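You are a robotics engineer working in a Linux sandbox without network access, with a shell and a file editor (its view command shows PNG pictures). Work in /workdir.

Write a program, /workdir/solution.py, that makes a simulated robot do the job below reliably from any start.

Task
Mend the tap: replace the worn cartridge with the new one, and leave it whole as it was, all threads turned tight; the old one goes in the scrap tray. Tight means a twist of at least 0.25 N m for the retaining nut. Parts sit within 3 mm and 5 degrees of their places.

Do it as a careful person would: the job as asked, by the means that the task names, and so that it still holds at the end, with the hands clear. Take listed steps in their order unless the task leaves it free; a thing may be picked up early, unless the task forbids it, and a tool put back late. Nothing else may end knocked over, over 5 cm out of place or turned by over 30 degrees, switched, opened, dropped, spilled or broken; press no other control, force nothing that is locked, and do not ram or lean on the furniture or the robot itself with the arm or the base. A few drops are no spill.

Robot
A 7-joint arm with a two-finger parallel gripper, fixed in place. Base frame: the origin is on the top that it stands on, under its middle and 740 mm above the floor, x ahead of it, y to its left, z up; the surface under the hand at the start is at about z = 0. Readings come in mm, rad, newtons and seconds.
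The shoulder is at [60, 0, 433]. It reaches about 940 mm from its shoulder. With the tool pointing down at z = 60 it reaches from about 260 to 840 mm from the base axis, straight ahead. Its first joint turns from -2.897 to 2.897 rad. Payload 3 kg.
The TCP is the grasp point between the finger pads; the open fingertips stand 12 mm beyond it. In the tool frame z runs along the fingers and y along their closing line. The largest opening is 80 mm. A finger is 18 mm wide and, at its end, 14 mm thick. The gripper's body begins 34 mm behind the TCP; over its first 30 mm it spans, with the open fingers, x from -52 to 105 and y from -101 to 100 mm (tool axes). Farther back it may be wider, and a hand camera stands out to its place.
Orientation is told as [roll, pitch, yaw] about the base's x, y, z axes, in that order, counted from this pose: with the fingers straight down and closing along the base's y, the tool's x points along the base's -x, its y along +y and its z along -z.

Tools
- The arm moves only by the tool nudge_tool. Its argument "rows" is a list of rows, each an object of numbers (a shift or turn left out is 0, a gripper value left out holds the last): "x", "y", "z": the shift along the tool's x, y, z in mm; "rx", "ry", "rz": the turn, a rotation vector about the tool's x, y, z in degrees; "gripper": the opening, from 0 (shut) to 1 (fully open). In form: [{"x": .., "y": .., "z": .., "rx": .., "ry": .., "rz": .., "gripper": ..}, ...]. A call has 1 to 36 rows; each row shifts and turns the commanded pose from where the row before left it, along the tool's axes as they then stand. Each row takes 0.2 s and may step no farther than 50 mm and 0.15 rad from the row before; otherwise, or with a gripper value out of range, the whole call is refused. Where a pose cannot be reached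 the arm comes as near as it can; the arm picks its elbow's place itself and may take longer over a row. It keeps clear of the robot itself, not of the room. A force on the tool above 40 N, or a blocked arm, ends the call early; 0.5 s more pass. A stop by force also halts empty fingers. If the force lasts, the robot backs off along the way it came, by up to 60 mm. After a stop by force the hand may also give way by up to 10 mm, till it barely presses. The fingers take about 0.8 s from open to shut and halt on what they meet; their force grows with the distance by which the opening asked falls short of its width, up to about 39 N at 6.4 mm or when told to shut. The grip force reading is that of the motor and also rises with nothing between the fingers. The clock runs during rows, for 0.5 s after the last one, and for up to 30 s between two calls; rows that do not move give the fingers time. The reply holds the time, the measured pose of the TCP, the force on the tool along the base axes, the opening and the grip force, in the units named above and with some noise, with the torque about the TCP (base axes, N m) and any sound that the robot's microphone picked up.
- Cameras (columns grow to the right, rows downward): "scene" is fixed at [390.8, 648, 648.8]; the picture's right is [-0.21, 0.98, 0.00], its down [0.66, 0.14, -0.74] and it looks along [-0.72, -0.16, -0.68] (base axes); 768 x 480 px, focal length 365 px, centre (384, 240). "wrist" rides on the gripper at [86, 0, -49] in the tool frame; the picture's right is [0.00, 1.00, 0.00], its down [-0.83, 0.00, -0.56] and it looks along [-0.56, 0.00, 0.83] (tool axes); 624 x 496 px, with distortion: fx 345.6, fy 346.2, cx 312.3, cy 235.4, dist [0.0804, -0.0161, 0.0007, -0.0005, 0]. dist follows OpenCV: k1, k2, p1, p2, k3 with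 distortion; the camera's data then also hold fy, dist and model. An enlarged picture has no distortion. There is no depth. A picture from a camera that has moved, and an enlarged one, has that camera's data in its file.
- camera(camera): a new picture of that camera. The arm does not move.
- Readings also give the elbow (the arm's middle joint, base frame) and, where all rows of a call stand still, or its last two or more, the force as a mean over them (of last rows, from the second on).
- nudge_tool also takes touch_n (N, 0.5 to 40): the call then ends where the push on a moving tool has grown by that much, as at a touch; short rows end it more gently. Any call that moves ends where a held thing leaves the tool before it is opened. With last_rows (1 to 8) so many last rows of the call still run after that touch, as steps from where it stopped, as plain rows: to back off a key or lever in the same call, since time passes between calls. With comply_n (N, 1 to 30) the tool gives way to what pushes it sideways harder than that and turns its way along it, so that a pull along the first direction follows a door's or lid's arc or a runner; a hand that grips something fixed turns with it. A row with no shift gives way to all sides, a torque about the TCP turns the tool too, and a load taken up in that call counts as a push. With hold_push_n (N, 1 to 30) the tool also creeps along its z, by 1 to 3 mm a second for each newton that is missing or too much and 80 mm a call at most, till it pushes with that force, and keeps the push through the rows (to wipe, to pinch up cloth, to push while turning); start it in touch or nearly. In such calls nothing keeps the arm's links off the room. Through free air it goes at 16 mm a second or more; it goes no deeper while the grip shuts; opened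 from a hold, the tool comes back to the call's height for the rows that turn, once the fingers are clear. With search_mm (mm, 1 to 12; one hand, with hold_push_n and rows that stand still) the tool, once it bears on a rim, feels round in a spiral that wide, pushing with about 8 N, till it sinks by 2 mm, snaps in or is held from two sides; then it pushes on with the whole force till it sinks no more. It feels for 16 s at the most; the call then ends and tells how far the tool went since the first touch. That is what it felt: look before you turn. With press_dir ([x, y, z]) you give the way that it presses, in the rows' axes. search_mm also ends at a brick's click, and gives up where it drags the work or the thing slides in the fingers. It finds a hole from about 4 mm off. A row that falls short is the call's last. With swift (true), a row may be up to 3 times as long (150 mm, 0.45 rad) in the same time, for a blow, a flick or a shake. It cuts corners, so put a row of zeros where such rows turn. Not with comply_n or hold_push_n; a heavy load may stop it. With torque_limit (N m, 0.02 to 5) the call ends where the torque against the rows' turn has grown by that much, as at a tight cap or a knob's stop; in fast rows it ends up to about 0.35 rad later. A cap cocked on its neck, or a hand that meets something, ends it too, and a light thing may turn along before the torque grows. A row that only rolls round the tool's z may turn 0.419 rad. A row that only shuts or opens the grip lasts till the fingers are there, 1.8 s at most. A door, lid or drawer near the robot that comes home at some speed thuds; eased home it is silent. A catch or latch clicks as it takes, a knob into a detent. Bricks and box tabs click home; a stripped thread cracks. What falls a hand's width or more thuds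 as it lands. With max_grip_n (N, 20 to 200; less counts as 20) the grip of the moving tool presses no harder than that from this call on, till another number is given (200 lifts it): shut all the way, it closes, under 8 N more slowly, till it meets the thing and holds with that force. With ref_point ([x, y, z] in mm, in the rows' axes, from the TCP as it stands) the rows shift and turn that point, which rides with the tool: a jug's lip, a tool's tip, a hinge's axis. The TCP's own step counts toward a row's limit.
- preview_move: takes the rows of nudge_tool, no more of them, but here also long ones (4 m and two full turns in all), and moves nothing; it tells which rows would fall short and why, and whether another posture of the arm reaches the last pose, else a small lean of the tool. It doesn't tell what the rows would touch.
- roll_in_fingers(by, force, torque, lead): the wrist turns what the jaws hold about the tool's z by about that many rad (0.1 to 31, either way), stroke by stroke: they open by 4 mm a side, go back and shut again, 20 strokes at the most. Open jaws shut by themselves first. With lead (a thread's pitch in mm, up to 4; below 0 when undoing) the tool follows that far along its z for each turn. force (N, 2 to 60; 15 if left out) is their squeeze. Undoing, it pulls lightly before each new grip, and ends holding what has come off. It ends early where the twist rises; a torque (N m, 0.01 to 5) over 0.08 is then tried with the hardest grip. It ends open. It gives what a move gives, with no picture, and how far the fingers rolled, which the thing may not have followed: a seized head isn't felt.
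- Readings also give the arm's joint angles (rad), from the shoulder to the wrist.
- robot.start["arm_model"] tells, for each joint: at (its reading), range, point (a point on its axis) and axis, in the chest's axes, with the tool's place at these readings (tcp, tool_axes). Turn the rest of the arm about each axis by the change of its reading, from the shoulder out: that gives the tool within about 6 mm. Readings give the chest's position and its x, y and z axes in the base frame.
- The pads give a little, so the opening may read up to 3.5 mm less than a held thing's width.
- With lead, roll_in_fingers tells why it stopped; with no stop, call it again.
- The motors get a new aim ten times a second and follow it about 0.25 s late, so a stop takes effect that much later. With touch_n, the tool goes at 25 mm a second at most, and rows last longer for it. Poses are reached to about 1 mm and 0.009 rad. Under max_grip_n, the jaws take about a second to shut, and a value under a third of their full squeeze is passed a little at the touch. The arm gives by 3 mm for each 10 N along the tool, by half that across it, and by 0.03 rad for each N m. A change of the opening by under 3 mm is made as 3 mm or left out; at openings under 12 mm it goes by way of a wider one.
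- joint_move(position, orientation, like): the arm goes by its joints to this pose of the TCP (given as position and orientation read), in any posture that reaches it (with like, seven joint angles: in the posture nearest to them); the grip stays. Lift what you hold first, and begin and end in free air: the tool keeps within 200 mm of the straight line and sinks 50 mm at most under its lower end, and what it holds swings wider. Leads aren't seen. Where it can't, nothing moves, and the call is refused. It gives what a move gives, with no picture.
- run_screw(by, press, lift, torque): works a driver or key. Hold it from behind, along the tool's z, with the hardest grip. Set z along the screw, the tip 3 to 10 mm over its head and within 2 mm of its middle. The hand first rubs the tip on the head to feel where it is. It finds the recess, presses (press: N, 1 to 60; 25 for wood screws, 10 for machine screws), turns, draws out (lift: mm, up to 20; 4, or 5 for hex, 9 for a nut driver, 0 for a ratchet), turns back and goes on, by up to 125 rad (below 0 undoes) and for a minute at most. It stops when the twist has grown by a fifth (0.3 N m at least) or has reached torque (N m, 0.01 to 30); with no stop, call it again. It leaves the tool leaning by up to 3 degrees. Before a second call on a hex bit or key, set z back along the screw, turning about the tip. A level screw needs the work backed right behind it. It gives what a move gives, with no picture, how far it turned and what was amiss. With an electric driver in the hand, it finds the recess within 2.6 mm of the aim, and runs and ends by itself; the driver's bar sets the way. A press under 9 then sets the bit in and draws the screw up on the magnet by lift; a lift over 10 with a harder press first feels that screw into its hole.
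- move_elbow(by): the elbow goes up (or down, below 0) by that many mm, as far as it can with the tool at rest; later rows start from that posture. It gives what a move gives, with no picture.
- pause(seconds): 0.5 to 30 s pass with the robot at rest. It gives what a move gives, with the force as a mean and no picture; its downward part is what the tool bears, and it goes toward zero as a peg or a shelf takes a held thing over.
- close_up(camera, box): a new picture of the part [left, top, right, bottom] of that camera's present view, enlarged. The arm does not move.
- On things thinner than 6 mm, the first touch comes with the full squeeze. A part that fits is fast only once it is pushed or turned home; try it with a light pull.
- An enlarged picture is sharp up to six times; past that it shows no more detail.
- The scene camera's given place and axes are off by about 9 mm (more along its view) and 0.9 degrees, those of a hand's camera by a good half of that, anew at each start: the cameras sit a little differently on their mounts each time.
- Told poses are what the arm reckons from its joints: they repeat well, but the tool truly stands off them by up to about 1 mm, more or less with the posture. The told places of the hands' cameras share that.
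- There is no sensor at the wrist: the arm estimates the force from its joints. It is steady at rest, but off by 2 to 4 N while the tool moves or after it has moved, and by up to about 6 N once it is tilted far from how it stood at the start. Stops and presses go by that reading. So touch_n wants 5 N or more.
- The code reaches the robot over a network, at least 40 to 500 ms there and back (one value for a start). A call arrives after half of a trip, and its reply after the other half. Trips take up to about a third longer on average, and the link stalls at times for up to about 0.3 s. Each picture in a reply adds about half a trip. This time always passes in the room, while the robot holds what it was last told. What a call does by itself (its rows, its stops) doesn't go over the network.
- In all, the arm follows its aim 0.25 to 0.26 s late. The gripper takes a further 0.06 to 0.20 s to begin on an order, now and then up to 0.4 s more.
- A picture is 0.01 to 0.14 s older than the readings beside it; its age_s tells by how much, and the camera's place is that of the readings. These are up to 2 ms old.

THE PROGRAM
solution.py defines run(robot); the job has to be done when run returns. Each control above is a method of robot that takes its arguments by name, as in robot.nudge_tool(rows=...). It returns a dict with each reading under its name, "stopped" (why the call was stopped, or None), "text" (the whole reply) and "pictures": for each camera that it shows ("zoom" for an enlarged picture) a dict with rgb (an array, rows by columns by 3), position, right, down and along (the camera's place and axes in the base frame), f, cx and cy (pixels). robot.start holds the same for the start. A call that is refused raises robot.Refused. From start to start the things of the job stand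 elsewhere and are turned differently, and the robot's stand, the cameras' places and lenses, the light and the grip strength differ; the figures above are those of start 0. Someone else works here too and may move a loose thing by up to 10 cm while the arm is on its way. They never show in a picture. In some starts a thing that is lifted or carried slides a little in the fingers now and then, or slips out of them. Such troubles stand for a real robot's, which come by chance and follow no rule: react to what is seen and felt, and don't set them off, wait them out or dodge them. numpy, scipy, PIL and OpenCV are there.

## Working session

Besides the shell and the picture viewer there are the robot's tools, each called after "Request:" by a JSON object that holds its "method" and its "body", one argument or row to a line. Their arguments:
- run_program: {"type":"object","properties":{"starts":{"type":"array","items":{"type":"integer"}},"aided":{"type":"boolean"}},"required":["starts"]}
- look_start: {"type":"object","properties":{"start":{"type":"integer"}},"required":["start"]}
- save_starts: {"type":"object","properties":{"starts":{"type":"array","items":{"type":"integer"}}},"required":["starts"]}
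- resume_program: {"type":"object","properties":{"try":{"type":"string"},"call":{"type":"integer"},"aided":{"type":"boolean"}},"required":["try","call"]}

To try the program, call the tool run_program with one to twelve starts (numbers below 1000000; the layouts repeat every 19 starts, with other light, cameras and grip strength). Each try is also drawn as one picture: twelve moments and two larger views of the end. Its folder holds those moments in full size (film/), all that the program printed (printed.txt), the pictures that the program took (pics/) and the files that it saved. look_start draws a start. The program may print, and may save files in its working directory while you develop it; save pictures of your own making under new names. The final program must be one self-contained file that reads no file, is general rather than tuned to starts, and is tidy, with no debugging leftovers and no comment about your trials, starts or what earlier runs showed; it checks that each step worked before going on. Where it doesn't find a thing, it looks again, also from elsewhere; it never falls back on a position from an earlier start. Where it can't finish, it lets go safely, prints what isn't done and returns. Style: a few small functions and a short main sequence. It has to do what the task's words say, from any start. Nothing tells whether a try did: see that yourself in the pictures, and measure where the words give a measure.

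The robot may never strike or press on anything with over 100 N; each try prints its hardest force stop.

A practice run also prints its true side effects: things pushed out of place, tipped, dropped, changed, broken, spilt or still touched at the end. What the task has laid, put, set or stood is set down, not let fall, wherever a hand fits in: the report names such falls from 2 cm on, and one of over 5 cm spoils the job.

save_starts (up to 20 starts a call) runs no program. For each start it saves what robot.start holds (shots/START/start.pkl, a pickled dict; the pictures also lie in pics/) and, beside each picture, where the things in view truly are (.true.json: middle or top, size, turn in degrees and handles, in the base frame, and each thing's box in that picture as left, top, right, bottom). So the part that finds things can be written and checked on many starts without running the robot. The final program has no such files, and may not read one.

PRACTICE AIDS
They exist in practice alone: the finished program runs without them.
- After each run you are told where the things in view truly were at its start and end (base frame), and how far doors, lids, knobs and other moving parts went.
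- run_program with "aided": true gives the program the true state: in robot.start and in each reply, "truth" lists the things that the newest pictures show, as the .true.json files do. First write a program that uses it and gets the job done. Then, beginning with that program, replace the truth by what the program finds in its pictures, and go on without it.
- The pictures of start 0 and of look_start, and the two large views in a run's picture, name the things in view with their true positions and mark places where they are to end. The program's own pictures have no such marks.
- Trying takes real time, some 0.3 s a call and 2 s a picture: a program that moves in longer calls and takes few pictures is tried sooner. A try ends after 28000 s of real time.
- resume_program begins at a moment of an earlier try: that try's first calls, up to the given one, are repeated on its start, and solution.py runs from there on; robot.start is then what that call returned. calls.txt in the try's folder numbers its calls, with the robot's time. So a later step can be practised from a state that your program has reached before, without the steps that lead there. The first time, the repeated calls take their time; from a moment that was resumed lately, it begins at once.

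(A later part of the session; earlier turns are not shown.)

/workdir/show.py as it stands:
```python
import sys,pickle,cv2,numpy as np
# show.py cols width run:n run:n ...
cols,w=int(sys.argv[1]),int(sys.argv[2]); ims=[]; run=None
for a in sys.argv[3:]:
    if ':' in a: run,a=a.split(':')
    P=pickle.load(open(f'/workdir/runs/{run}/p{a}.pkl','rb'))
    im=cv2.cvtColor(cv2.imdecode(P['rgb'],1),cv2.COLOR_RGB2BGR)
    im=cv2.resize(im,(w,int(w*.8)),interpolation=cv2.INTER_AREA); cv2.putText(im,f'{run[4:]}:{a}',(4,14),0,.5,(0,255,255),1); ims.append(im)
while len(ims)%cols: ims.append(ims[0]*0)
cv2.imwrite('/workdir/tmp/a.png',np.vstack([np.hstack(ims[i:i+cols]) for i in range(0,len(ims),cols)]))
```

```bash
cd /workdir; cat > lz <<'E'
#!/bin/sh
./lg $1 $2 $3 400 | grep "INJECT\|choose_spot\|choose_drag\|choose_grip\|Trying\|< settled\|< measure\|touch_n\|< examine" | sed "s/Trying again, as/!!/; s/< //; s/, M\[[^]]*\]) =/ =/; s/, arr//; s/{'touch_n': \([0-9]*\)}/t\1/; s/ Tz [-0-9.]*//; s/ q3 [-0-9.]*//; s/nudge_//" | cut -c1-${4:-130}
E
chmod +x lz; ./lz 037_start10 69 1000
```

```text
 69.5 INJECT lever [-59. 100. 193.]
 70.9 !! a part slipped out of the fingers.
 89.5 examine = (2.87, M[ 337.69 -342.37 25.07 109.25 113.7 133.41])
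 89.5 settled(lever = M[ 337.69 -342.37 25.36 109.25 113.7 133.41]
 89.5 choose_grip(lever) = [ 337.78 -344.45 23.94 90.83 26.96 -3.34]
 116.0 #71 2 t10 [ 336.1 -347.2 27.7 88.4 26.8 -4.7] F [-1.7, 0.6, -0.5] gap 60.7 e-65 
 116.8 #72 1 t10 [ 335.8 -345.9 25.2 88.4 26.8 -4.7] F [-1.2, 0.2, -0.6] gap 60.7 e-65 
 122.5 measure(lever) = True M[ 7.39 0.31 -5.19 -81.55 1.2 -146.79]
 122.5 choose_spot(lever) = ([ 460. -585. 0.], _) cpu 6
 133.2 measure(lever) = True M[ 9.92 1.68 -6.83 -86.84 -2.52 -146.74]
 139.8 #82 3 t8 [ 459.4 -586.2 45.5 45.2 -39. 38.6] F [-1.2, -1.2, -1.7] gap 43.9 e103 
 143.6 #83 16 t5 [ 459.8 -586.4 27.9 45.2 -39. 38.6] F [-0.3, -1.6, -1.5] gap 43.9 e101 
 143.6 !! the lever did not meet the ground where it should.
 147.7 #85 5 t14 [ 495.4 -551.4 62.5 44.8 -38.4 39.2] F [-1.3, -2.7, -2.4] gap 43.9 e103 
 149.7 measure(lever) = True M[ 9.92 1.68 -6.86 -87.07 -2.63 -146.78]
 149.7 choose_spot(lever) = ([ 460. -585. 0.], _) cpu 8
 160.3 measure(lever) = True M[ 9.87 1.75 -7. -87.47 -2.72 -146.43]
 166.6 #93 3 t8 [ 460.5 -585.4 45.1 45.1 -39.3 38.9] F [-2.0, -1.9, -1.7] gap 43.9 e103 
 170.3 #94 15 t5 [ 460.2 -585.5 26.6 45.1 -38.7 38.6] F [-0.5, -3.1, -2.0] gap 43.9 e101 
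 174.4 #96 5 t14 [ 495.5 -551. 61.3 45.1 -38.8 38.6] F [-0.8, -3.0, -1.9] gap 43.9 e102 
 193.8 examine = (0.87, M[ 508.48 -502.34 61.7 -34.11 73.65 91.91])
 240.2 examine = (2.46, M[ 422.02 -608.08 23.85 83.22 152.64 79.06])
 240.2 settled(lever = M[ 422.02 -608.08 25.48 83.22 152.64 79.06]
 240.2 choose_grip(lever) = [ 422.34 -608.71 20.53 63.33 19.51 -17.55]
 269.7 #138 2 t10 [ 419.4 -610.7 24.6 63.2 19.3 -17.3] F [-2.0, -0.9, 0.2] gap 60.1 e-87 
 270.5 #139 1 t10 [ 419.9 -609.8 22.5 63.2 19.3 -17.4] F [-2.1, -0.6, 0.8] gap 60.1 e-87 
 275.8 measure(lever) = True M[ 8.45 -0.19 -4.54 -65.74 1.11 -146.49]
 275.8 choose_spot(lever) = ([ 475. -585. 0.], _) cpu 10
 292.7 measure(lever) = True M[ 12.02 0.31 -8.03 -70.35 2.59 -143.79]
 299.4 #151 3 t8 [ 474.2 -585.6 46.8 45.1 -38.1 38.1] F [-0.3, -1.6, -2.2] gap 44.6 e126 
 303.0 #152 15 t5 [ 474. -584.9 28.8 45.1 -38.1 38.1] F [-0.8, -1.4, -2.0] gap 44.6 e123 
 303.0 !! the lever did not meet the ground where it should.
 307.1 #154 5 t14 [ 508.6 -550.4 64. 45.1 -38.1 38.1] F [-0.9, -1.3, -2.8] gap 44.2 e127 
 309.2 measure(lever) = True M[ 12.15 0.37 -9.32 -74.09 3.22 -145.12]
 309.2 choose_spot(lever) = ([ 385. -570. 0.], _) cpu 9
 322.9 measure(lever) = True M[ 12.17 0.17 -9.04 -80.2 0.87 -145.68]
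 344.2 examine = (0.09, M[ 432.73 -518.59 54.84 162.86 61.25 -68.13])
 387.5 examine = (3.23, M[ 361.72 -755.45 -0.26 26.11 -0.05 0.28])
 387.5 settled(lever = M[ 361.72 -755.45 0. 26.11 0. 0. ]
 387.5 choose_grip(lever) = None
 387.5 choose_drag(lever) = ([ 358.72 -750.26 34.89 -60. -25.98 -15. ], [45.25 45.25 0. 0. 0. 0. ])
 410.6 #204 2 t8 [ 355.8 -746. 43.4 -60. -26.1 -14.9] F [0.9, 0.0, 0.5] gap 0.0 e-16 
 412.6 #205 12 t6 [ 358. -749.6 38.2 -60. -26.1 -14.9] F [0.4, 1.5, 0.6] gap 0.0 e-15 STOP 7: touch
 417.6 #207 17 t20 [ 402.3 -704.3 35.5 -60.1 -26.2 -14.9] F [-1.8, 0.7, 0.6] gap 0.0 e-6 
 421.1 !! the lever had to be drawn into the open.
 437.6 examine = (2.91, M[ 369.85 -749.21 0.23 22.06 -0.27 0.1 ])
 437.6 settled(lever = M[ 369.85 -749.21 0. 22.06 0. 0. ]
 437.6 choose_grip(lever) = None
 437.6 choose_drag(lever) = ([ 368.29 -743.41 34.89 105. -28.98 -7.76], [55.43 32. 0. 0. 0. 0. ])
 463.9 #224 2 t8 [ 366.4 -738.5 44.5 105.1 -29.1 -7.9] F [-1.2, -0.7, 0.2] gap 0.0 e-50 
 466.2 #225 12 t6 [ 367.5 -743.4 38.1 105. -29.3 -7.9] F [-0.7, -1.9, 2.3] gap 0.0 e-48 STOP 9: touch
 469.0 #227 16 t20 [ 381.6 -735.1 38.4 104.8 -29.3 -7.9] F [-0.9, -0.3, 0.9] gap 0.0 e-46 STOP 6: touch
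 472.3 !! the lever had to be drawn into the open.
 487.6 examine = (2.95, M[ 384.26 -744.13 -0.25 21.87 -0.26 0.18])
 487.6 settled(lever = M[ 384.26 -744.13 0. 21.87 0. 0. ]
 487.6 choose_grip(lever) = None
 487.6 choose_drag(lever) = ([ 381.26 -738.93 34.89 -60. -25.98 -15. ], [28.28 28.28 0. 0. 0. 0. ])
 508.0 #244 2 t8 [ 378.1 -735. 43.8 -60.2 -25.7 -15. ] F [-0.8, 1.0, -1.0] gap 0.0 e-10 
 510.2 #245 12 t6 [ 379.6 -739. 38.2 -60.2 -25.7 -15. ] F [-1.0, 1.0, 0.9] gap 0.0 e-9 STOP 8: touch
 513.9 #247 11 t20 [ 409. -710.6 38.1 -60.1 -26.3 -15. ] F [-1.2, -0.7, 5.4] gap 0.0 e-3 
 517.5 !! the lever had to be drawn into the open.
 533.6 examine = (2.50, M[ 410.05 -722.29 -0.21 21.46 -0.37 -0.16])
 533.6 settled(lever = M[ 410.05 -722.29 0. 21.46 0. 0. ]
 533.6 choose_grip(lever) = [ 406.45 -720.32 16.28 -28.54 -9.55 -17.57]
 554.6 #265 2 t10 [ 404.6 -718.8 20.8 -30.2 -9.9 -17. ] F [-0.3, -0.2, 2.3] gap 60.4 e-26 
 555.5 #266 1 t10 [ 404.5 -720.3 18. -30.1 -10.2 -17.4] F [-0.4, -0.6, 2.1] gap 60.4 e-26 
 560.9 measure(lever) = True M[ -1.18 0.07 -17.83 47.3 -0.47 20.22]
 560.9 choose_spot(lever) = ([ 355. -255. 0.], _) cpu 3
 570.2 measure(lever) = True M[ -1.56 -0.1 -17.7 45.36 0.02 21.46]
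 576.5 #278 3 t8 [ 357.2 -258.3 28.6 119.7 18.4 10.6] F [-1.0, -0.1, -1.7] gap 44.2 e-120 
 579.1 #279 16 t5 [ 356.8 -258.6 18.6 119.7 18.4 10.6] F [-0.5, -1.1, 0.7] gap 44.2 e-120 STOP 10: touch
 579.1 settled(lever = M[ 355.68 -254.64 0. 165.09 0. 0. ]
 594.1 #287 2 t10 [ 209.7 -299.5 136.3 -18.4 0.1 -0. ] F [-0.8, 0.0, 0.5] gap 72.2 e-51 
 594.9 #288 1 t10 [ 209.1 -299.3 134. -18.3 0.1 -0.1] F [-0.9, 0.1, 0.9] gap 72.2 e-51 
 599.5 measure(dome) = True M[ 0.18 -0.01 -27.88 -116.73 0.04 0.01]
 599.5 choose_spot(dome) = ([ 370. -330. 0.], _)
 603.1 measure(dome) = True M[ 0.2 0.05 -27.87 -116.73 0.12 -0.03]
 608.9 #299 3 t8 [ 368.7 -329.9 38.7 -59.8 0. 0.2] F [2.0, -2.3, -0.5] gap 55.2 e-96 
 611.5 #300 16 t5 [ 368.8 -329.9 29.7 -59.8 0. 0.2] F [2.4, -0.8, 0.2] gap 55.2 e-95 STOP 10: touch
 611.5 settled(dome = M[ 369.86 -330.19 0. -176.55 0. 0. ]
 623.9 #308 1 t10 [ 210. -299.1 154.1 -18.6 -0. -0.1] F [0.0, 0.6, 1.5] gap 49.2 e-48 
 624.8 #309 1 t10 [ 210. -299. 151. -18.6 0.1 -0.1] F [-0.4, 0.8, 0.9] gap 49.2 e-50 
 629.1 measure(ring) = True M[ -0.21 -0.04 -12.72 -116.96 0.02 -0.26]
 629.1 choose_spot(ring) = ([ 385. -555. 0.], _) cpu 2
 635.4 INJECT ring [ 23. 99. 193.]
 636.9 !! a part slipped out of the fingers.
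 658.1 examine = (3.67, M[ 271.79 -395.85 9.8 152.6 78.03 158.63])
 658.1 settled(ring = M[ 272.25 -396.08 0. -179.93 0. 0. ]
 658.1 choose_grip(ring) = [ 272.25 -396.08 13.3 -79.93 0. 0. ]
 674.8 #343 1 t10 [ 269.9 -395.3 18.6 -79.6 -0.1 0.1] F [0.1, -0.2, 0.4] gap 49.0 e-9 
 675.6 #344 1 t10 [ 270.2 -395.3 15.2 -80. 0.1 -0.1] F [-0.8, -0.6, 0.1] gap 49.0 e-11 
 680.7 measure(ring) = True M[ 0.23 -0.11 -13.62 -99.94 -0.06 -0.36]
 680.7 choose_spot(ring) = ([ 385. -555. 0.], _) cpu 3
 690.0 measure(ring) = True M[ 0.21 -0.07 -13.63 -99.94 -0.12 -0.25]
 695.7 #358 3 t8 [ 384.1 -554.8 24.1 75.1 0. 0.1] F [0.7, -0.2, 0.5] gap 31.1 e-89 
 698.6 #359 15 t5 [ 384.3 -555.6 15. 75.1 0. 0.1] F [0.0, -0.4, 1.0] gap 31.1 e-88 STOP 12: touch
 698.6 settled(ring = M[ 385.44 -555.93 0. -24.83 0. 0. ]
 715.0 #367 1 t10 [ 209.5 -299.4 138.8 -108.6 0. 0.1] F [0.6, 0.2, -0.1] gap 66.1 e9 
 715.9 #368 1 t10 [ 209.7 -299.1 136. -108. -0. -0.1] F [1.2, 0.2, 0.1] gap 66.1 e8 
 784.7 #406 9 t8 [ 209.6 -299.8 142.1 71.8 0.3 0.1] F [0.7, 0.3, -2.4] gap 49.1 e-55 STOP 4: touch
 797.4 #413 9 t8 [ 209.5 -298.8 149.5 71.6 -0.4 -0. ] F [0.1, -2.0, -0.3] gap 49.1 e-48 
 798.7 measure(nut) = True M[ 0.24 -0.13 -24.89 -26.95 -0.07 -0.14]
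 798.7 choose_spot(nut) = ([ 175. -450. 0.], _) cpu 3
 807.2 measure(nut) = True M[ 0.24 -0.08 -24.93 -26.95 -0.02 -0.17]
 809.0 !! a part slipped out of the fingers.
 823.8 examine = (3.98, M[ 144.83 -492.95 24.45 55.94 -74.08 50.25])
 823.8 settled(nut = M[ 144.83 -492.95 24.79 -33.82 -74.08 50.25]
 823.8 choose_grip(nut) = [ 154.88 -477. 28.66 -125.9 -21.43 3.34]
 847.6 #446 2 t10 [ 152.9 -474. 33.4 -125.7 -21.2 3.3] F [-1.4, -0.5, 1.4] gap 66.0 e117 
 848.4 #447 1 t10 [ 153. -476.3 29.9 -125.6 -21.3 3.3] F [-1.1, -0.9, 0.8] gap 66.0 e116 
 854.0 measure(nut) = True M[ 16.69 -0.03 -10.2 99.77 -0.15 -69.97]
 854.0 choose_spot(nut) = ([ 325. -570. 0.], _) cpu 5
 862.6 INJECT nut [146. 100. 235.]
 864.1 !! a part slipped out of the fingers.
 881.8 examine = (0.64, M[ 163.23 -489.55 29.27 -131.46 41.5 -41.32])
 917.9 examine = (1.27, M[ 197.66 -249.46 19.36 39. -37.82 37.87])
 941.1 examine = (1.16, M[ 466.18 -293.94 39.6 121.43 -159.39 -17.85])
 969.4 examine = (4.19, M[ 363.04 -316.39 27.51 -36.13 -168.27 63.13])
 969.4 settled(nut = M[ 363.04 -316.39 28.32 -41.13 -168.27 63.13]
 969.4 choose_grip(nut) = None
 969.4 !! the hand cannot get at the nut.
 996.1 examine = (4.02, M[ 363.19 -316.85 27.45 170.44 -22.78 -178.26])
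 996.1 settled(nut = M[ 363.19 -316.85 28.32 165.44 -22.78 -178.26]
 996.1 choose_grip(nut) = None
 996.1 !! the hand cannot get at the nut.
```

```bash
cd /workdir; ./lg 037_start10 116 330 300 | grep "pic |\|fit(" | sed 's/, M\[[^]]*\]) =/ =/' | cut -c1-150 | head -30; python3 show.py 3 420 037_start10:70 77 81 87 145 150 && echo ok
```

```text
 122.5 #76 pic | lever [362.0, -377.0, 223.0] y-102 t176 z204.0
 122.5 < fit((pic76), lever = (2.08, M[ 333.15 -370.78 236.63 127.01 98.22 146.27])
 122.5 < fit((pic76), lever = (2.68, M[ 333.19 -365.03 233.48 64.89 153.51 79.07])
 122.5 < fit((pic76), lever = (2.24, M[ 333.16 -370.09 236.56 113.74 101.06 144.41])
 122.5 < fit((pic76), lever = (2.07, M[ 333.7 -361.84 233.05 53.94 158.64 66.28])
 133.2 #79 pic | lever [470.0, -619.0, 237.0] y174 t98 z204.0
 133.2 #80 pic | lever [470.0, -619.0, 236.0] y174 t98 z204.0
 133.2 < fit((pic80), lever = (2.65, M[ 460.14 -585.86 222.99 -40.1 64.75 -65.13])
 133.2 < fit((pic80), lever = (2.70, M[ 460.03 -585.74 222.96 -40.78 64.66 -65.22])
 133.2 < fit((pic80), lever = (2.76, M[ 459.59 -585.28 222.43 -41. 64.54 -65.29])
 133.2 < fit((pic80), lever = (2.82, M[ 459.57 -585.25 222.42 -40.6 64.57 -65.25])
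 149.7 #87 pic | lever [504.0, -584.0, 237.0] y173 t98 z204.0
 149.7 < fit((pic87), lever = (2.70, M[ 494.53 -550.07 223.06 -41.52 63.79 -65.93])
 149.7 < fit((pic87), lever = (2.22, M[ 494.3 -550.15 222.38 -41.68 63.39 -65.39])
 149.7 < fit((pic87), lever = (2.73, M[ 494.49 -550.03 223.01 -41.39 63.83 -65.89])
 149.7 < fit((pic87), lever = (2.31, M[ 494.1 -550.33 221.66 -62.83 62.21 -65.18])
 160.3 #90 pic | lever [470.0, -618.0, 238.0] y171 t98 z204.0
 160.3 #91 pic | lever [470.0, -618.0, 238.0] y171 t98 z205.0
 160.3 < fit((pic91), lever = (2.38, M[ 460.3 -584.87 223.09 -41.18 63.46 -65.32])
 160.3 < fit((pic91), lever = (2.24, M[ 460.21 -584.92 222.81 -41.11 63.31 -65.05])
 160.3 < fit((pic91), lever = (2.29, M[ 460.01 -585.17 221.95 -62.64 62.02 -64.9 ])
 160.3 < fit((pic91), lever = (2.24, M[ 459.99 -585.15 221.93 -62.25 62.03 -64.85])
 181.4 #101 pic | lever [447.0, -625.0, 12.0] y-121 t176 z-7.0
 267.2 < fit((pic137), lever = (1.75, M[ 421.12 -609.46 25.48 82.95 153.01 78.34])
 275.8 #143 pic | lever [429.0, -643.0, 226.0] y-122 t176 z206.0
 275.8 < fit((pic143), lever = (1.44, M[ 402.83 -628.09 238.34 69.04 159.27 63.38])
 275.8 < fit((pic143), lever = (1.85, M[ 407.88 -621.18 234.43 49.9 166.22 30.79])
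 275.8 < fit((pic143), lever = (1.39, M[ 403.41 -626.29 236.75 84.18 151.73 81.34])
 275.8 < fit((pic143), lever = (2.15, M[ 407.74 -621.27 234.57 76.75 165.6 35.7 ])
 292.7 #148 pic | lever [482.0, -619.0, 233.0] y-156 t100 z206.0Traceback (most recent call last):
  File "/workdir/show.py", line 6, in <module>
    P=pickle.load(open(f'/workdir/runs/{run}/p{a}.pkl','rb'))
                  ~~~~^^^^^^^^^^^^^^^^^^^^^^^^^^^^^^^^^^^^^^
FileNotFoundError: [Errno 2] No such file or directory: '/workdir/runs/037_start10/p77.pkl'
```

```bash
cd /workdir; python3 show.py 3 420 037_start10:70 76 80 87 143 148 && echo ok
```

```text
ok
```

View /workdir/tmp/a.png

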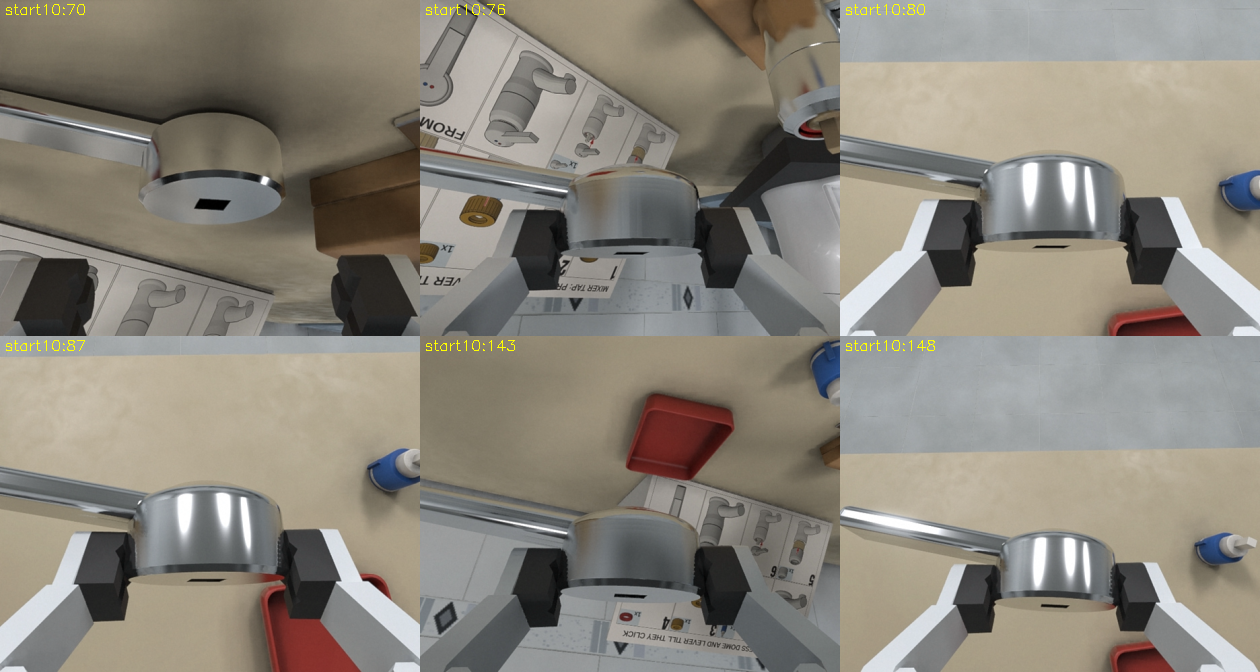

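```bash
cd /workdir; ./lz 037_start14 153 600 150 | grep -v "examine\| t8 \|measure\|None"; ./lg 037_start14 1479 2280 400 | grep -o "| lever[^|]*\|< examine.*\|> examine.*\|Trying.*" | cut -c1-110 | head -50
```

```text
 153.7 INJECT dome [-21. 12. 209.]
 155.3 !! a part slipped out of the fingers.
 258.1 settled(dome = M[332.55 397.27 28.1 21.9 83.11 33.64]
 258.1 choose_drag(dome) = ([339.52 377.52 67.88 135. -0. -0. ], [-38.64 -10.35 0. 0. 0. 0. ]) cpu 2
 282.6 #158 12 t6 [339.5 377.2 67.8 135.1 0. -0.2] F [0.8, 1.0, 0.1] gap 0.0 e5 STOP 9: touch
 286.2 #160 11 t20 [301.5 366.5 67.3 134.9 0.2 -0.4] F [0.5, -2.1, 4.1] gap 0.0 e6 
 289.4 !! the dome had to be drawn into the open.
 303.9 settled(dome = M[314.08 392.22 28.1 22.02 83.05 33.82]
 303.9 choose_drag(dome) = ([324.65 370.45 67.15 150. 10. 17.32], [-24. 0. 0. 0. 0. 0.])
 327.9 #179 12 t6 [324. 370.2 69.6 150. 10.2 17.3] F [-1.6, 0.6, 2.0] gap 0.0 e-6 STOP 9: touch
 330.6 #181 7 t20 [302.2 368.6 71.3 149.8 10.2 17. ] F [-1.3, -3.4, 15.4] gap 0.0 e-11 
 335.1 !! the dome had to be drawn into the open.
 352.0 settled(dome = M[309.66 393.78 28.1 21.58 83.15 33.11]
 352.0 choose_drag(dome) = ([316.52 373.97 67.97 135. -0. -0. ], [-20.78 -12. 0. 0. 0. 0. ])
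 375.1 #201 12 t6 [316.4 373.7 67.4 134.8 -0.1 0.1] F [1.4, -0.2, -0.4] gap 0.0 e39 STOP 11: touch
 377.9 #203 7 t20 [295.5 363.2 67.4 134.8 0.4 -0. ] F [-0.6, 3.5, 7.8] gap 0.0 e33 
 381.1 !! the dome had to be drawn into the open.
 399.1 settled(dome = M[316.11 396.85 28.1 21.57 83.17 33.11]
 399.1 choose_drag(dome) = ([325.02 373.49 67.24 120. 17.32 10. ], [-23.18 -6.21 0. 0. 0. 0. ])
 421.7 #223 12 t6 [324.8 372.8 69.5 119.7 17.4 10.1] F [-2.4, 1.1, 1.3] gap 0.0 e24 STOP 8: touch
 424.3 #225 6 t20 [302.6 365.6 69.7 119.9 17.2 9.6] F [-1.1, -1.1, 5.4] gap 0.0 e20 
 427.4 !! the dome had to be drawn into the open.
 442.4 settled(dome = M[310.91 395.54 28.1 21.52 83.49 33.15]
 442.4 choose_drag(dome) = ([320.65 372.82 67.06 -45. 14.14 14.14], [-20.78 -12. 0. 0. 0. 0. ])
 463.1 #245 12 t6 [320.4 371.8 69.7 -45.2 13.9 14.1] F [-2.1, 0.9, 2.1] gap 0.0 e72 STOP 8: touch
 465.9 #247 7 t20 [300.3 361. 69.4 -45.2 14.1 13.8] F [-1.6, 1.3, 7.0] gap 0.0 e68 
 469.0 !! the dome had to be drawn into the open.
 492.7 settled(dome = M[309.16 395.08 28.1 21.49 82.84 32.83]
 492.7 choose_drag(dome) = ([319.95 374.2 67.47 -15. 5.18 19.32], [-20.78 -12. 0. 0. 0. 0. ])
 514.8 #270 12 t6 [320.1 373.8 69.4 -15.1 5.3 19.3] F [-1.7, 1.5, 2.9] gap 0.0 e97 STOP 7: touch
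 517.6 #272 7 t20 [298.9 362.9 69.6 -15. 5.5 19.2] F [-0.5, 2.9, 6.2] gap 0.0 e94 
 520.8 !! the dome had to be drawn into the open.
 544.1 settled(dome = M[304.31 393.65 28.1 21.59 83.11 33.11]
 544.1 choose_grip(dome) = [311.58 370.17 39.44 113.51 21.67 -1.54]
 564.5 #293 2 t10 [310.2 368. 44.4 113.5 21.7 -1.4] F [-2.0, 0.7, -0.4] gap 72.2 e72 
 565.3 #294 1 t10 [309.8 369.3 41.4 113.5 21.7 -1.4] F [-2.3, 0.5, -1.1] gap 72.2 e72 
 569.9 choose_spot(dome) = ([280. 300. 0.], _) cpu 4
 587.8 #306 15 t5 [284.2 298.1 35.4 -15.1 14.2 53.1] F [-2.6, 2.8, 5.6] gap 54.0 e-10 STOP 11: touch
 587.8 settled(dome = M[ 279.51 299.5 7.61 -114.96 -4.22 -15.14]
 599.7 #313 1 t10 [371.5 139.2 153.7 69.1 0. 0. ] F [1.3, 0.7, -0.6] gap 49.0 e33 
Trying again, as a part slipped out of the fingers.
> examine(lever, [371.6 139.21 0. ])
| lever [457.0, 114.0, 18.0] y79 t90 z-12.0
< examine = (0.98, M[368.16 136.43 155.06 17.58 -14.43 13.54])
> examine(lever, [450. 115. 0.])
< examine = (1.78, M[464.28 123.37 18.08 -35.77 -25.34 -61.6 ])
> examine(lever, [375. 390. 0.])
< examine = (0.49, M[344.08 414.09 51.04 -21.01 -40.07 -55.96])
> examine(lever, [470. 160. 0.])
< examine = (1.37, M[ 498.34 189.59 34.49 -179.66 34.72 -86.52])
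> examine(lever, [365. 90. 0.])
< examine = (0.96, M[375.43 70.06 22.52 135.06 -46.12 -49.75])
> examine(lever, [445. 70. 0.])
< examine = (1.74, M[437.57 88.7 22.21 74.52 19.91 86.66])
> examine(lever, [371.6 139.21 0. ])
< examine = (1.01, M[369.04 136.8 155.26 18.34 -12.18 10.01])
> examine(lever, [415.34 95.27 0. ])
< examine = (1.18, M[444.06 132.2 28.52 154.22 78.15 78.95])
> examine(lever, [433.6 139.07 0. ])
< examine = (1.19, M[441.04 135.8 21.8 115.58 -47.48 -47.97])
> examine(lever, [415.54 182.95 0. ])
< examine = (0.93, M[ 387.8 201.53 35.46 -115.68 -25.86 152.41])
> examine(lever, [371.75 201.21 0. ])
< examine = (1.15, M[ 355.46 205.23 30.2 -166.24 -71.78 -71.55])
> examine(lever, [327.86 183.16 0. ])
< examine = (1.35, M[313.39 159.85 20.39 102.1 -69.13 -68.92])
> examine(lever, [309.6 139.36 0. ])
< examine = (1.29, M[305.14 146.47 20.48 68.88 -72.06 -71.73])
> examine(lever, [327.66 95.48 0. ])
< examine = (1.01, M[300.19 142.51 21.66 -65.42 58.89 59.14])
> examine(lever, [371.45 77.21 0. ])
< examine = (1.03, M[374.95 70.33 22.92 134.87 -45.09 -47.21])
> examine(lever, [570.28 209.41 0. ])
< examine = (1.27, M[ 593.49 185.61 37.46 179.26 -102.35 -53.07])
> examine(lever, [533.14 194.56 0. ])
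< examine = (1.33, M[ 504.08 182.38 20.82 -128.12 30.71 -77.29])
> examine(lever, [544.28 274.41 0. ])
< examine = (0.97, M[569.13 296.15 20.86 -2.16 29.31 -63.55])
> examine(lever, [507.14 259.55 0. ])
< examine = (1.08, M[495.8 224.19 38.7 19.01 -45.24 109.85])
Trying again, as the hand cannot get at the lever.
> examine(lever, [464.28 123.37 0. ])
< examine = (1.79, M[437.62 135.29 17.77 140.12 -45.15 -45.61])
> examine(lever, [450. 115. 0.])
< examine = (1.33, M[463.43 120.9 20.16 149.71 -27.08 -60.16])
> examine(lever, [470. 160. 0.])
< examine = (1.35, M[498.17 189.41 33.96 178.18 34.72 -86.73])
> examine(lever, [380. 395. 0.])
< examine = (0.63, M[352.66 416.07 53.9 97.62 -54.08 -56.34])
> examine(lever, [445. 70. 0.])
```

View /workdir/runs/037_start14/film.png

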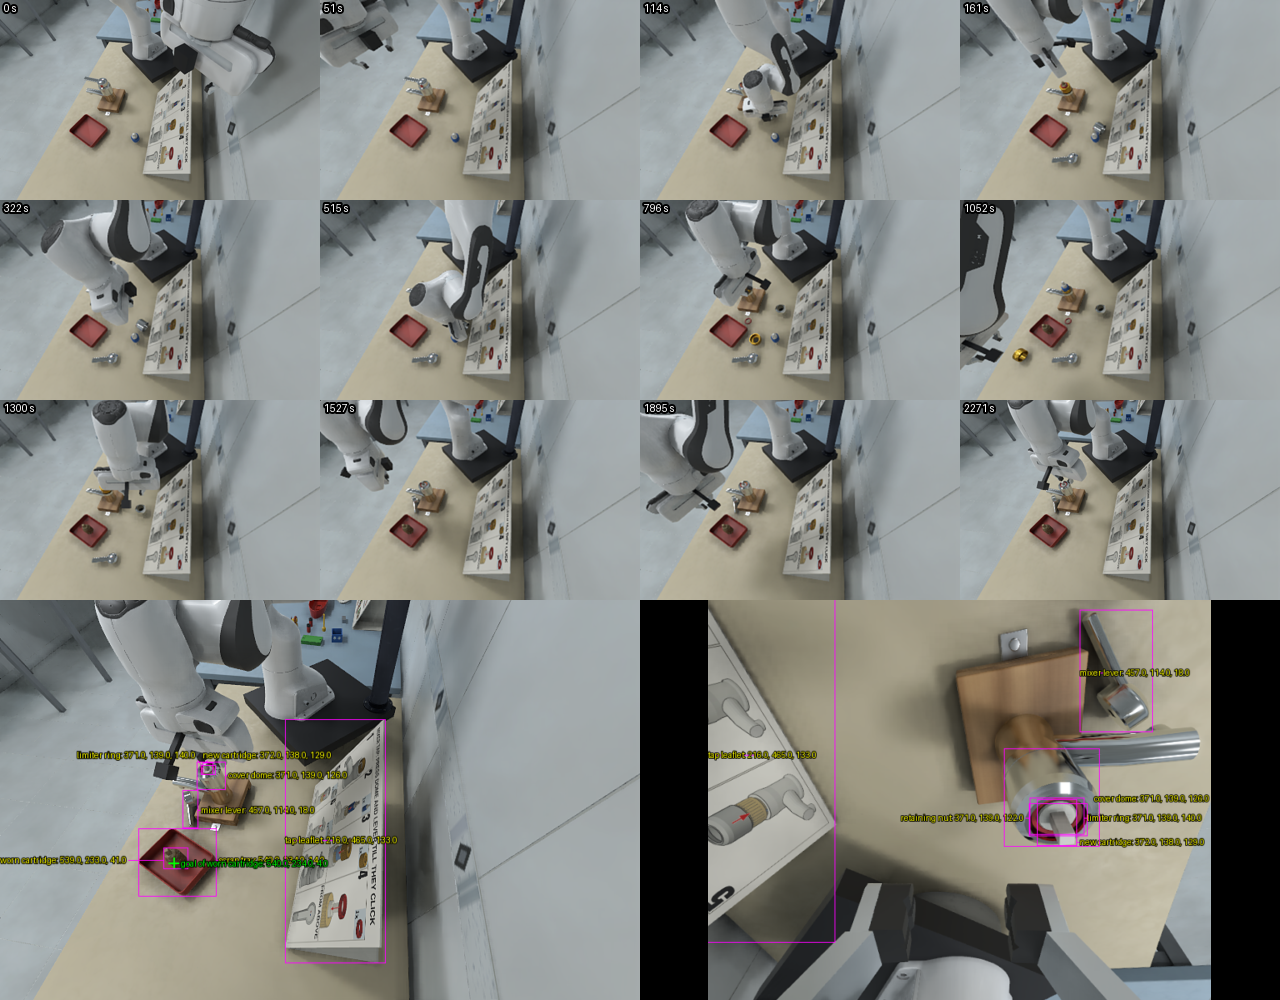

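```bash
cd /workdir && cat build.sh && wc -l src/*.py && cat ed.py && cat src/a_head.py
```

```text
#!/bin/sh
cat src/[a-e]_*.py > final.py
if [ "$1" = final ]; then cp final.py solution.py; else cat final.py src/debug.py > solution.py; fi
python3 -m py_compile solution.py && wc -l final.py
  149 src/a_head.py
  194 src/b_vision.py
  261 src/c_hand.py
  209 src/d_bench.py
   93 src/debug.py
  513 src/e_job.py
 1419 total
A,B,C,D,E,G=('/workdir/src/'+n for n in('a_head.py','b_vision.py','c_hand.py','d_bench.py','e_job.py','debug.py'))
def sub(f,a,b):
    s=open(f).read(); assert s.count(a)==1,(f,s.count(a),a); open(f,'w').write(s.replace(a,b))
def cut(f,a,b,new):
    s=open(f).read(); i=s.index(a); j=s.index(b,i+1) if b else len(s); open(f,'w').write(s[:i]+new+s[j:])
"""Mend the mixer tap: strip it, swap the cartridge and build it up again.

Lengths are in mm and angles in degrees. A pose is (x, y, z, yaw, lean_x, lean_y) in the
base frame. A part's frame lies in the middle of its foot, z up, x toward its rib or handle.
The hand's frame lies in the TCP, z up the fingers, x the way that its camera looks.
"""
from contextlib import suppress
from dataclasses import dataclass, replace
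from itertools import islice, product
from operator import itemgetter

import cv2
import numpy as np
from scipy import ndimage
from scipy.optimize import least_squares
from scipy.spatial import KDTree
from scipy.spatial.transform import Rotation


@dataclass(eq=False)
class Part:
    name: str
    outline: tuple      # (radius, height) all round the section of its round body
    rims: tuple         # (radius, height) of the circles that show as edges
    grip: float         # height of the TCP over its foot when it is held upright
    entry: float        # height of its foot where it enters its close fit on the tap
    seat: float         # height of its foot when it is home
    proud: float = 0    # how far over that it rests until it is screwed or pressed down
    boxes: tuple = ()   # its square pieces: x from, to, half width, z from, to, rise along x
    dots: tuple = ()    # middles of its printed dots

    def __post_init__(self):
        outline = np.array(self.outline, float)
        section = np.vstack([np.linspace(a, b, int(np.hypot(*(b - a)) / 2.2) + 2)[:-1]
                             for a, b in zip(outline, np.roll(outline, -1, 0))] + [outline[0]])
        self.mesh = lathe(section)
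        self.normals = np.cross(self.mesh[1:, 1:] - self.mesh[:-1, :-1], self.mesh[1:, :-1] - self.mesh[:-1, 1:])
        self.solid = cv2.erode(cv2.fillPoly(np.zeros((600, 300), np.uint8), [np.int32(outline * 10 + 3)], 1), np.ones((5, 5)))
        lines = list(lathe(np.array(self.rims))) + [dot + lathe(np.array([[2.2, 0]]))[0, ::3] for dot in self.dots]
        for back, front, side, low, high, rise in self.boxes:
            corners = np.array(list(product((back, front), (-side, side), (low, high))))
            lines += [np.linspace(a, b, int((b - a).sum() / 2.2) + 3)[1:-1] @ [[1, 0, rise], [0, 1, 0], [0, 0, 1]]
                      for a, b in product(corners, corners) if (a != b).sum() == 1 and (a <= b).all()]
        self.lines = np.concatenate([[line[:-1], line[1:]] for line in lines], 1)
        self.body = self.mesh[::2, ::4].reshape(-1, 3)
        self.skin = np.vstack([self.body, self.lines[0, ::2]])
        (self.radius, self.height), self.keyed = outline.max(0), bool(self.boxes)

    def inside(self, points):
        x, y, z = np.moveaxis(points, -1, 0)
        solid = self.solid[np.clip(z * 10 + 3.5, 0, 599).astype(int), np.clip(np.hypot(x, y) * 10 + 3.5, 5, 299).astype(int)] > 0
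        for back, front, side, low, high, rise in self.boxes:
            solid |= (x > back + .15) & (x < front - .15) & (abs(y) < side - .15) & (abs(z - rise * x - (low + high) / 2) < (high - low) / 2 - .15)
        return solid


def lathe(section):
    """The circles of points that some (radius, height) sweep round the z axis."""
    angles = np.linspace(0, 2 * np.pi, 73)
    return np.stack(np.broadcast_arrays(section[:, :1] * np.cos(angles), section[:, :1] * np.sin(angles), section[:, 1:]), -1)


LEVER = Part("lever", ((0, 0), (21.6, 0), (22.25, .9), (22.25, 17.6), (21.9, 19), (21.2, 19.9), (13, 23.3), (0, 24.5)),
             ((21.6, 0), (22.25, .9)), grip=13, entry=163, seat=151, proud=1.5,
             boxes=((16, 81, 8.4, 16, 19.6, .125), (-5, 5, 5, 0, .1, 0)), dots=((0, -4, 25.1), (0, 4, 25.1)))
DOME = Part("dome", ((26.2, 0), (28, 0), (28, 33), (25.8, 40.4), (20.5, 44.9), (17.7, 44.9), (17.7, 43), (26.2, 33)),
            ((26.2, 0), (28.1, 0), (27.9, 33), (25.8, 40.4), (20.5, 44.9), (17.7, 44.9)), grip=28.5, entry=136, seat=104, proud=1.5)
RING = Part("limiter ring", ((13, 0), (15.75, 0), (16.35, .7), (16.35, 8.4), (15.75, 9.1), (13, 9.1)),
            ((13.05, 0), (16.2, .3), (15.75, 9.1), (13.05, 9)), grip=13.3, entry=145, seat=136)
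NUT = Part("retaining nut", ((21.3, 0), (24.3, 0), (24.9, .8), (24.9, 27.4), (24.3, 28.2), (12.9, 28.2), (12.9, 24), (21.3, 24)),
           ((21.3, 0), (24.8, .8), (24.3, 28.2), (12.9, 28.2), (12.9, 24)), grip=25.5, entry=122, seat=108, proud=6)
CARTRIDGE = dict(outline=((0, 0), (17.5, 0), (17.5, 39.5), (17.1, 40), (12.05, 40), (12.05, 53), (11.1, 54), (0, 54)),
                 rims=((17.4, .2), (17.5, 3.6), (17.45, 7.8), (17.1, 40), (12.1, 40), (12.05, 53), (11.1, 54)),
                 boxes=((-4.45, 4.45, 4.45, 54, 73.8, 0), (17.5, 20.2, 2.25, 1.2, 23.9, 0)), grip=40.3, entry=117, seat=92)
WORN, NEW = Part("worn cartridge", **CARTRIDGE), Part("new cartridge", **CARTRIDGE)
PARTS = (LEVER, DOME, RING, NUT, WORN, NEW)


class Trouble(Exception):
    """A step did not work."""


# ---------------------------------------------------------------- geometry

def wrap(angle):
    return (angle + 180) % 360 - 180


def heading(angle):
    return np.stack([np.cos(np.radians(angle)), np.sin(np.radians(angle))], -1)


def bearing(vector):
    return np.degrees(np.arctan2(vector[..., 1], vector[..., 0]))


def length(vector):
    return np.linalg.norm(vector, axis=-1)


def posed(place, yaw=0, lean=0):
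    """The pose at a place that faces the way of yaw, with its top leaning that way by lean."""
    return np.stack(np.broadcast_arrays(*np.transpose(place), yaw, *lean * heading(yaw + 90).T), -1).astype(float)


def raised(pose, by):
    return pose + [0, 0, by, 0, 0, 0]


def frame(pose):
    """The 4 x 4 matrix of a pose, or of each pose in an array."""
    pose = np.asarray(pose, float)
    lean = Rotation.from_rotvec(pose[..., [4, 5, 5]] * [1, 1, 0], degrees=True)
    yaw = Rotation.from_rotvec(pose[..., [3, 3, 3]] * [0, 0, 1], degrees=True)
    matrix = np.zeros(pose.shape[:-1] + (4, 4))
    matrix[..., :3, :3], matrix[..., :3, 3], matrix[..., 3, 3] = (lean * yaw).as_matrix(), pose[..., :3], 1
    return matrix


def tilt(matrix):
    return np.degrees(np.arccos(np.clip(matrix[..., 2, 2], -1, 1)))


def pose_of(matrix, near_yaw=0):
    """The pose of a 4 x 4 matrix (or of each), with its yaw counted within half a turn of near_yaw."""
    lean = np.cross([0, 0, 1], matrix[..., :3, 2]) / np.sinc(tilt(matrix) / 180)[..., None]
    yaw = near_yaw + wrap(bearing(Rotation.from_rotvec(-lean).apply(matrix[..., :3, 0])) - near_yaw)
    return np.concatenate([matrix[..., :3, 3], yaw[..., None], np.degrees(lean[..., :2])], -1)


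def along(by):
    """The frame that lies so far along the z axis."""
    return frame(posed(np.multiply.outer(by, [0, 0, 1])))


def backed(pose, by):
    """A pose that is shifted along its own z axis."""
    return np.concatenate([pose[..., :3] + by * frame(pose)[..., :3, 2], pose[..., 3:]], -1)


def carry(matrix, points):
    """Points of a frame, told in the axes that the frame is told in."""
    shift = matrix[..., None, :3, 3] if np.ndim(points) > 1 else matrix[:3, 3]
    return points @ np.swapaxes(matrix[..., :3, :3], -1, -2) + shift


def lattice(*spans):
    """All combinations of some values, one to a row."""
    return np.array(list(product(*spans)), float)
```

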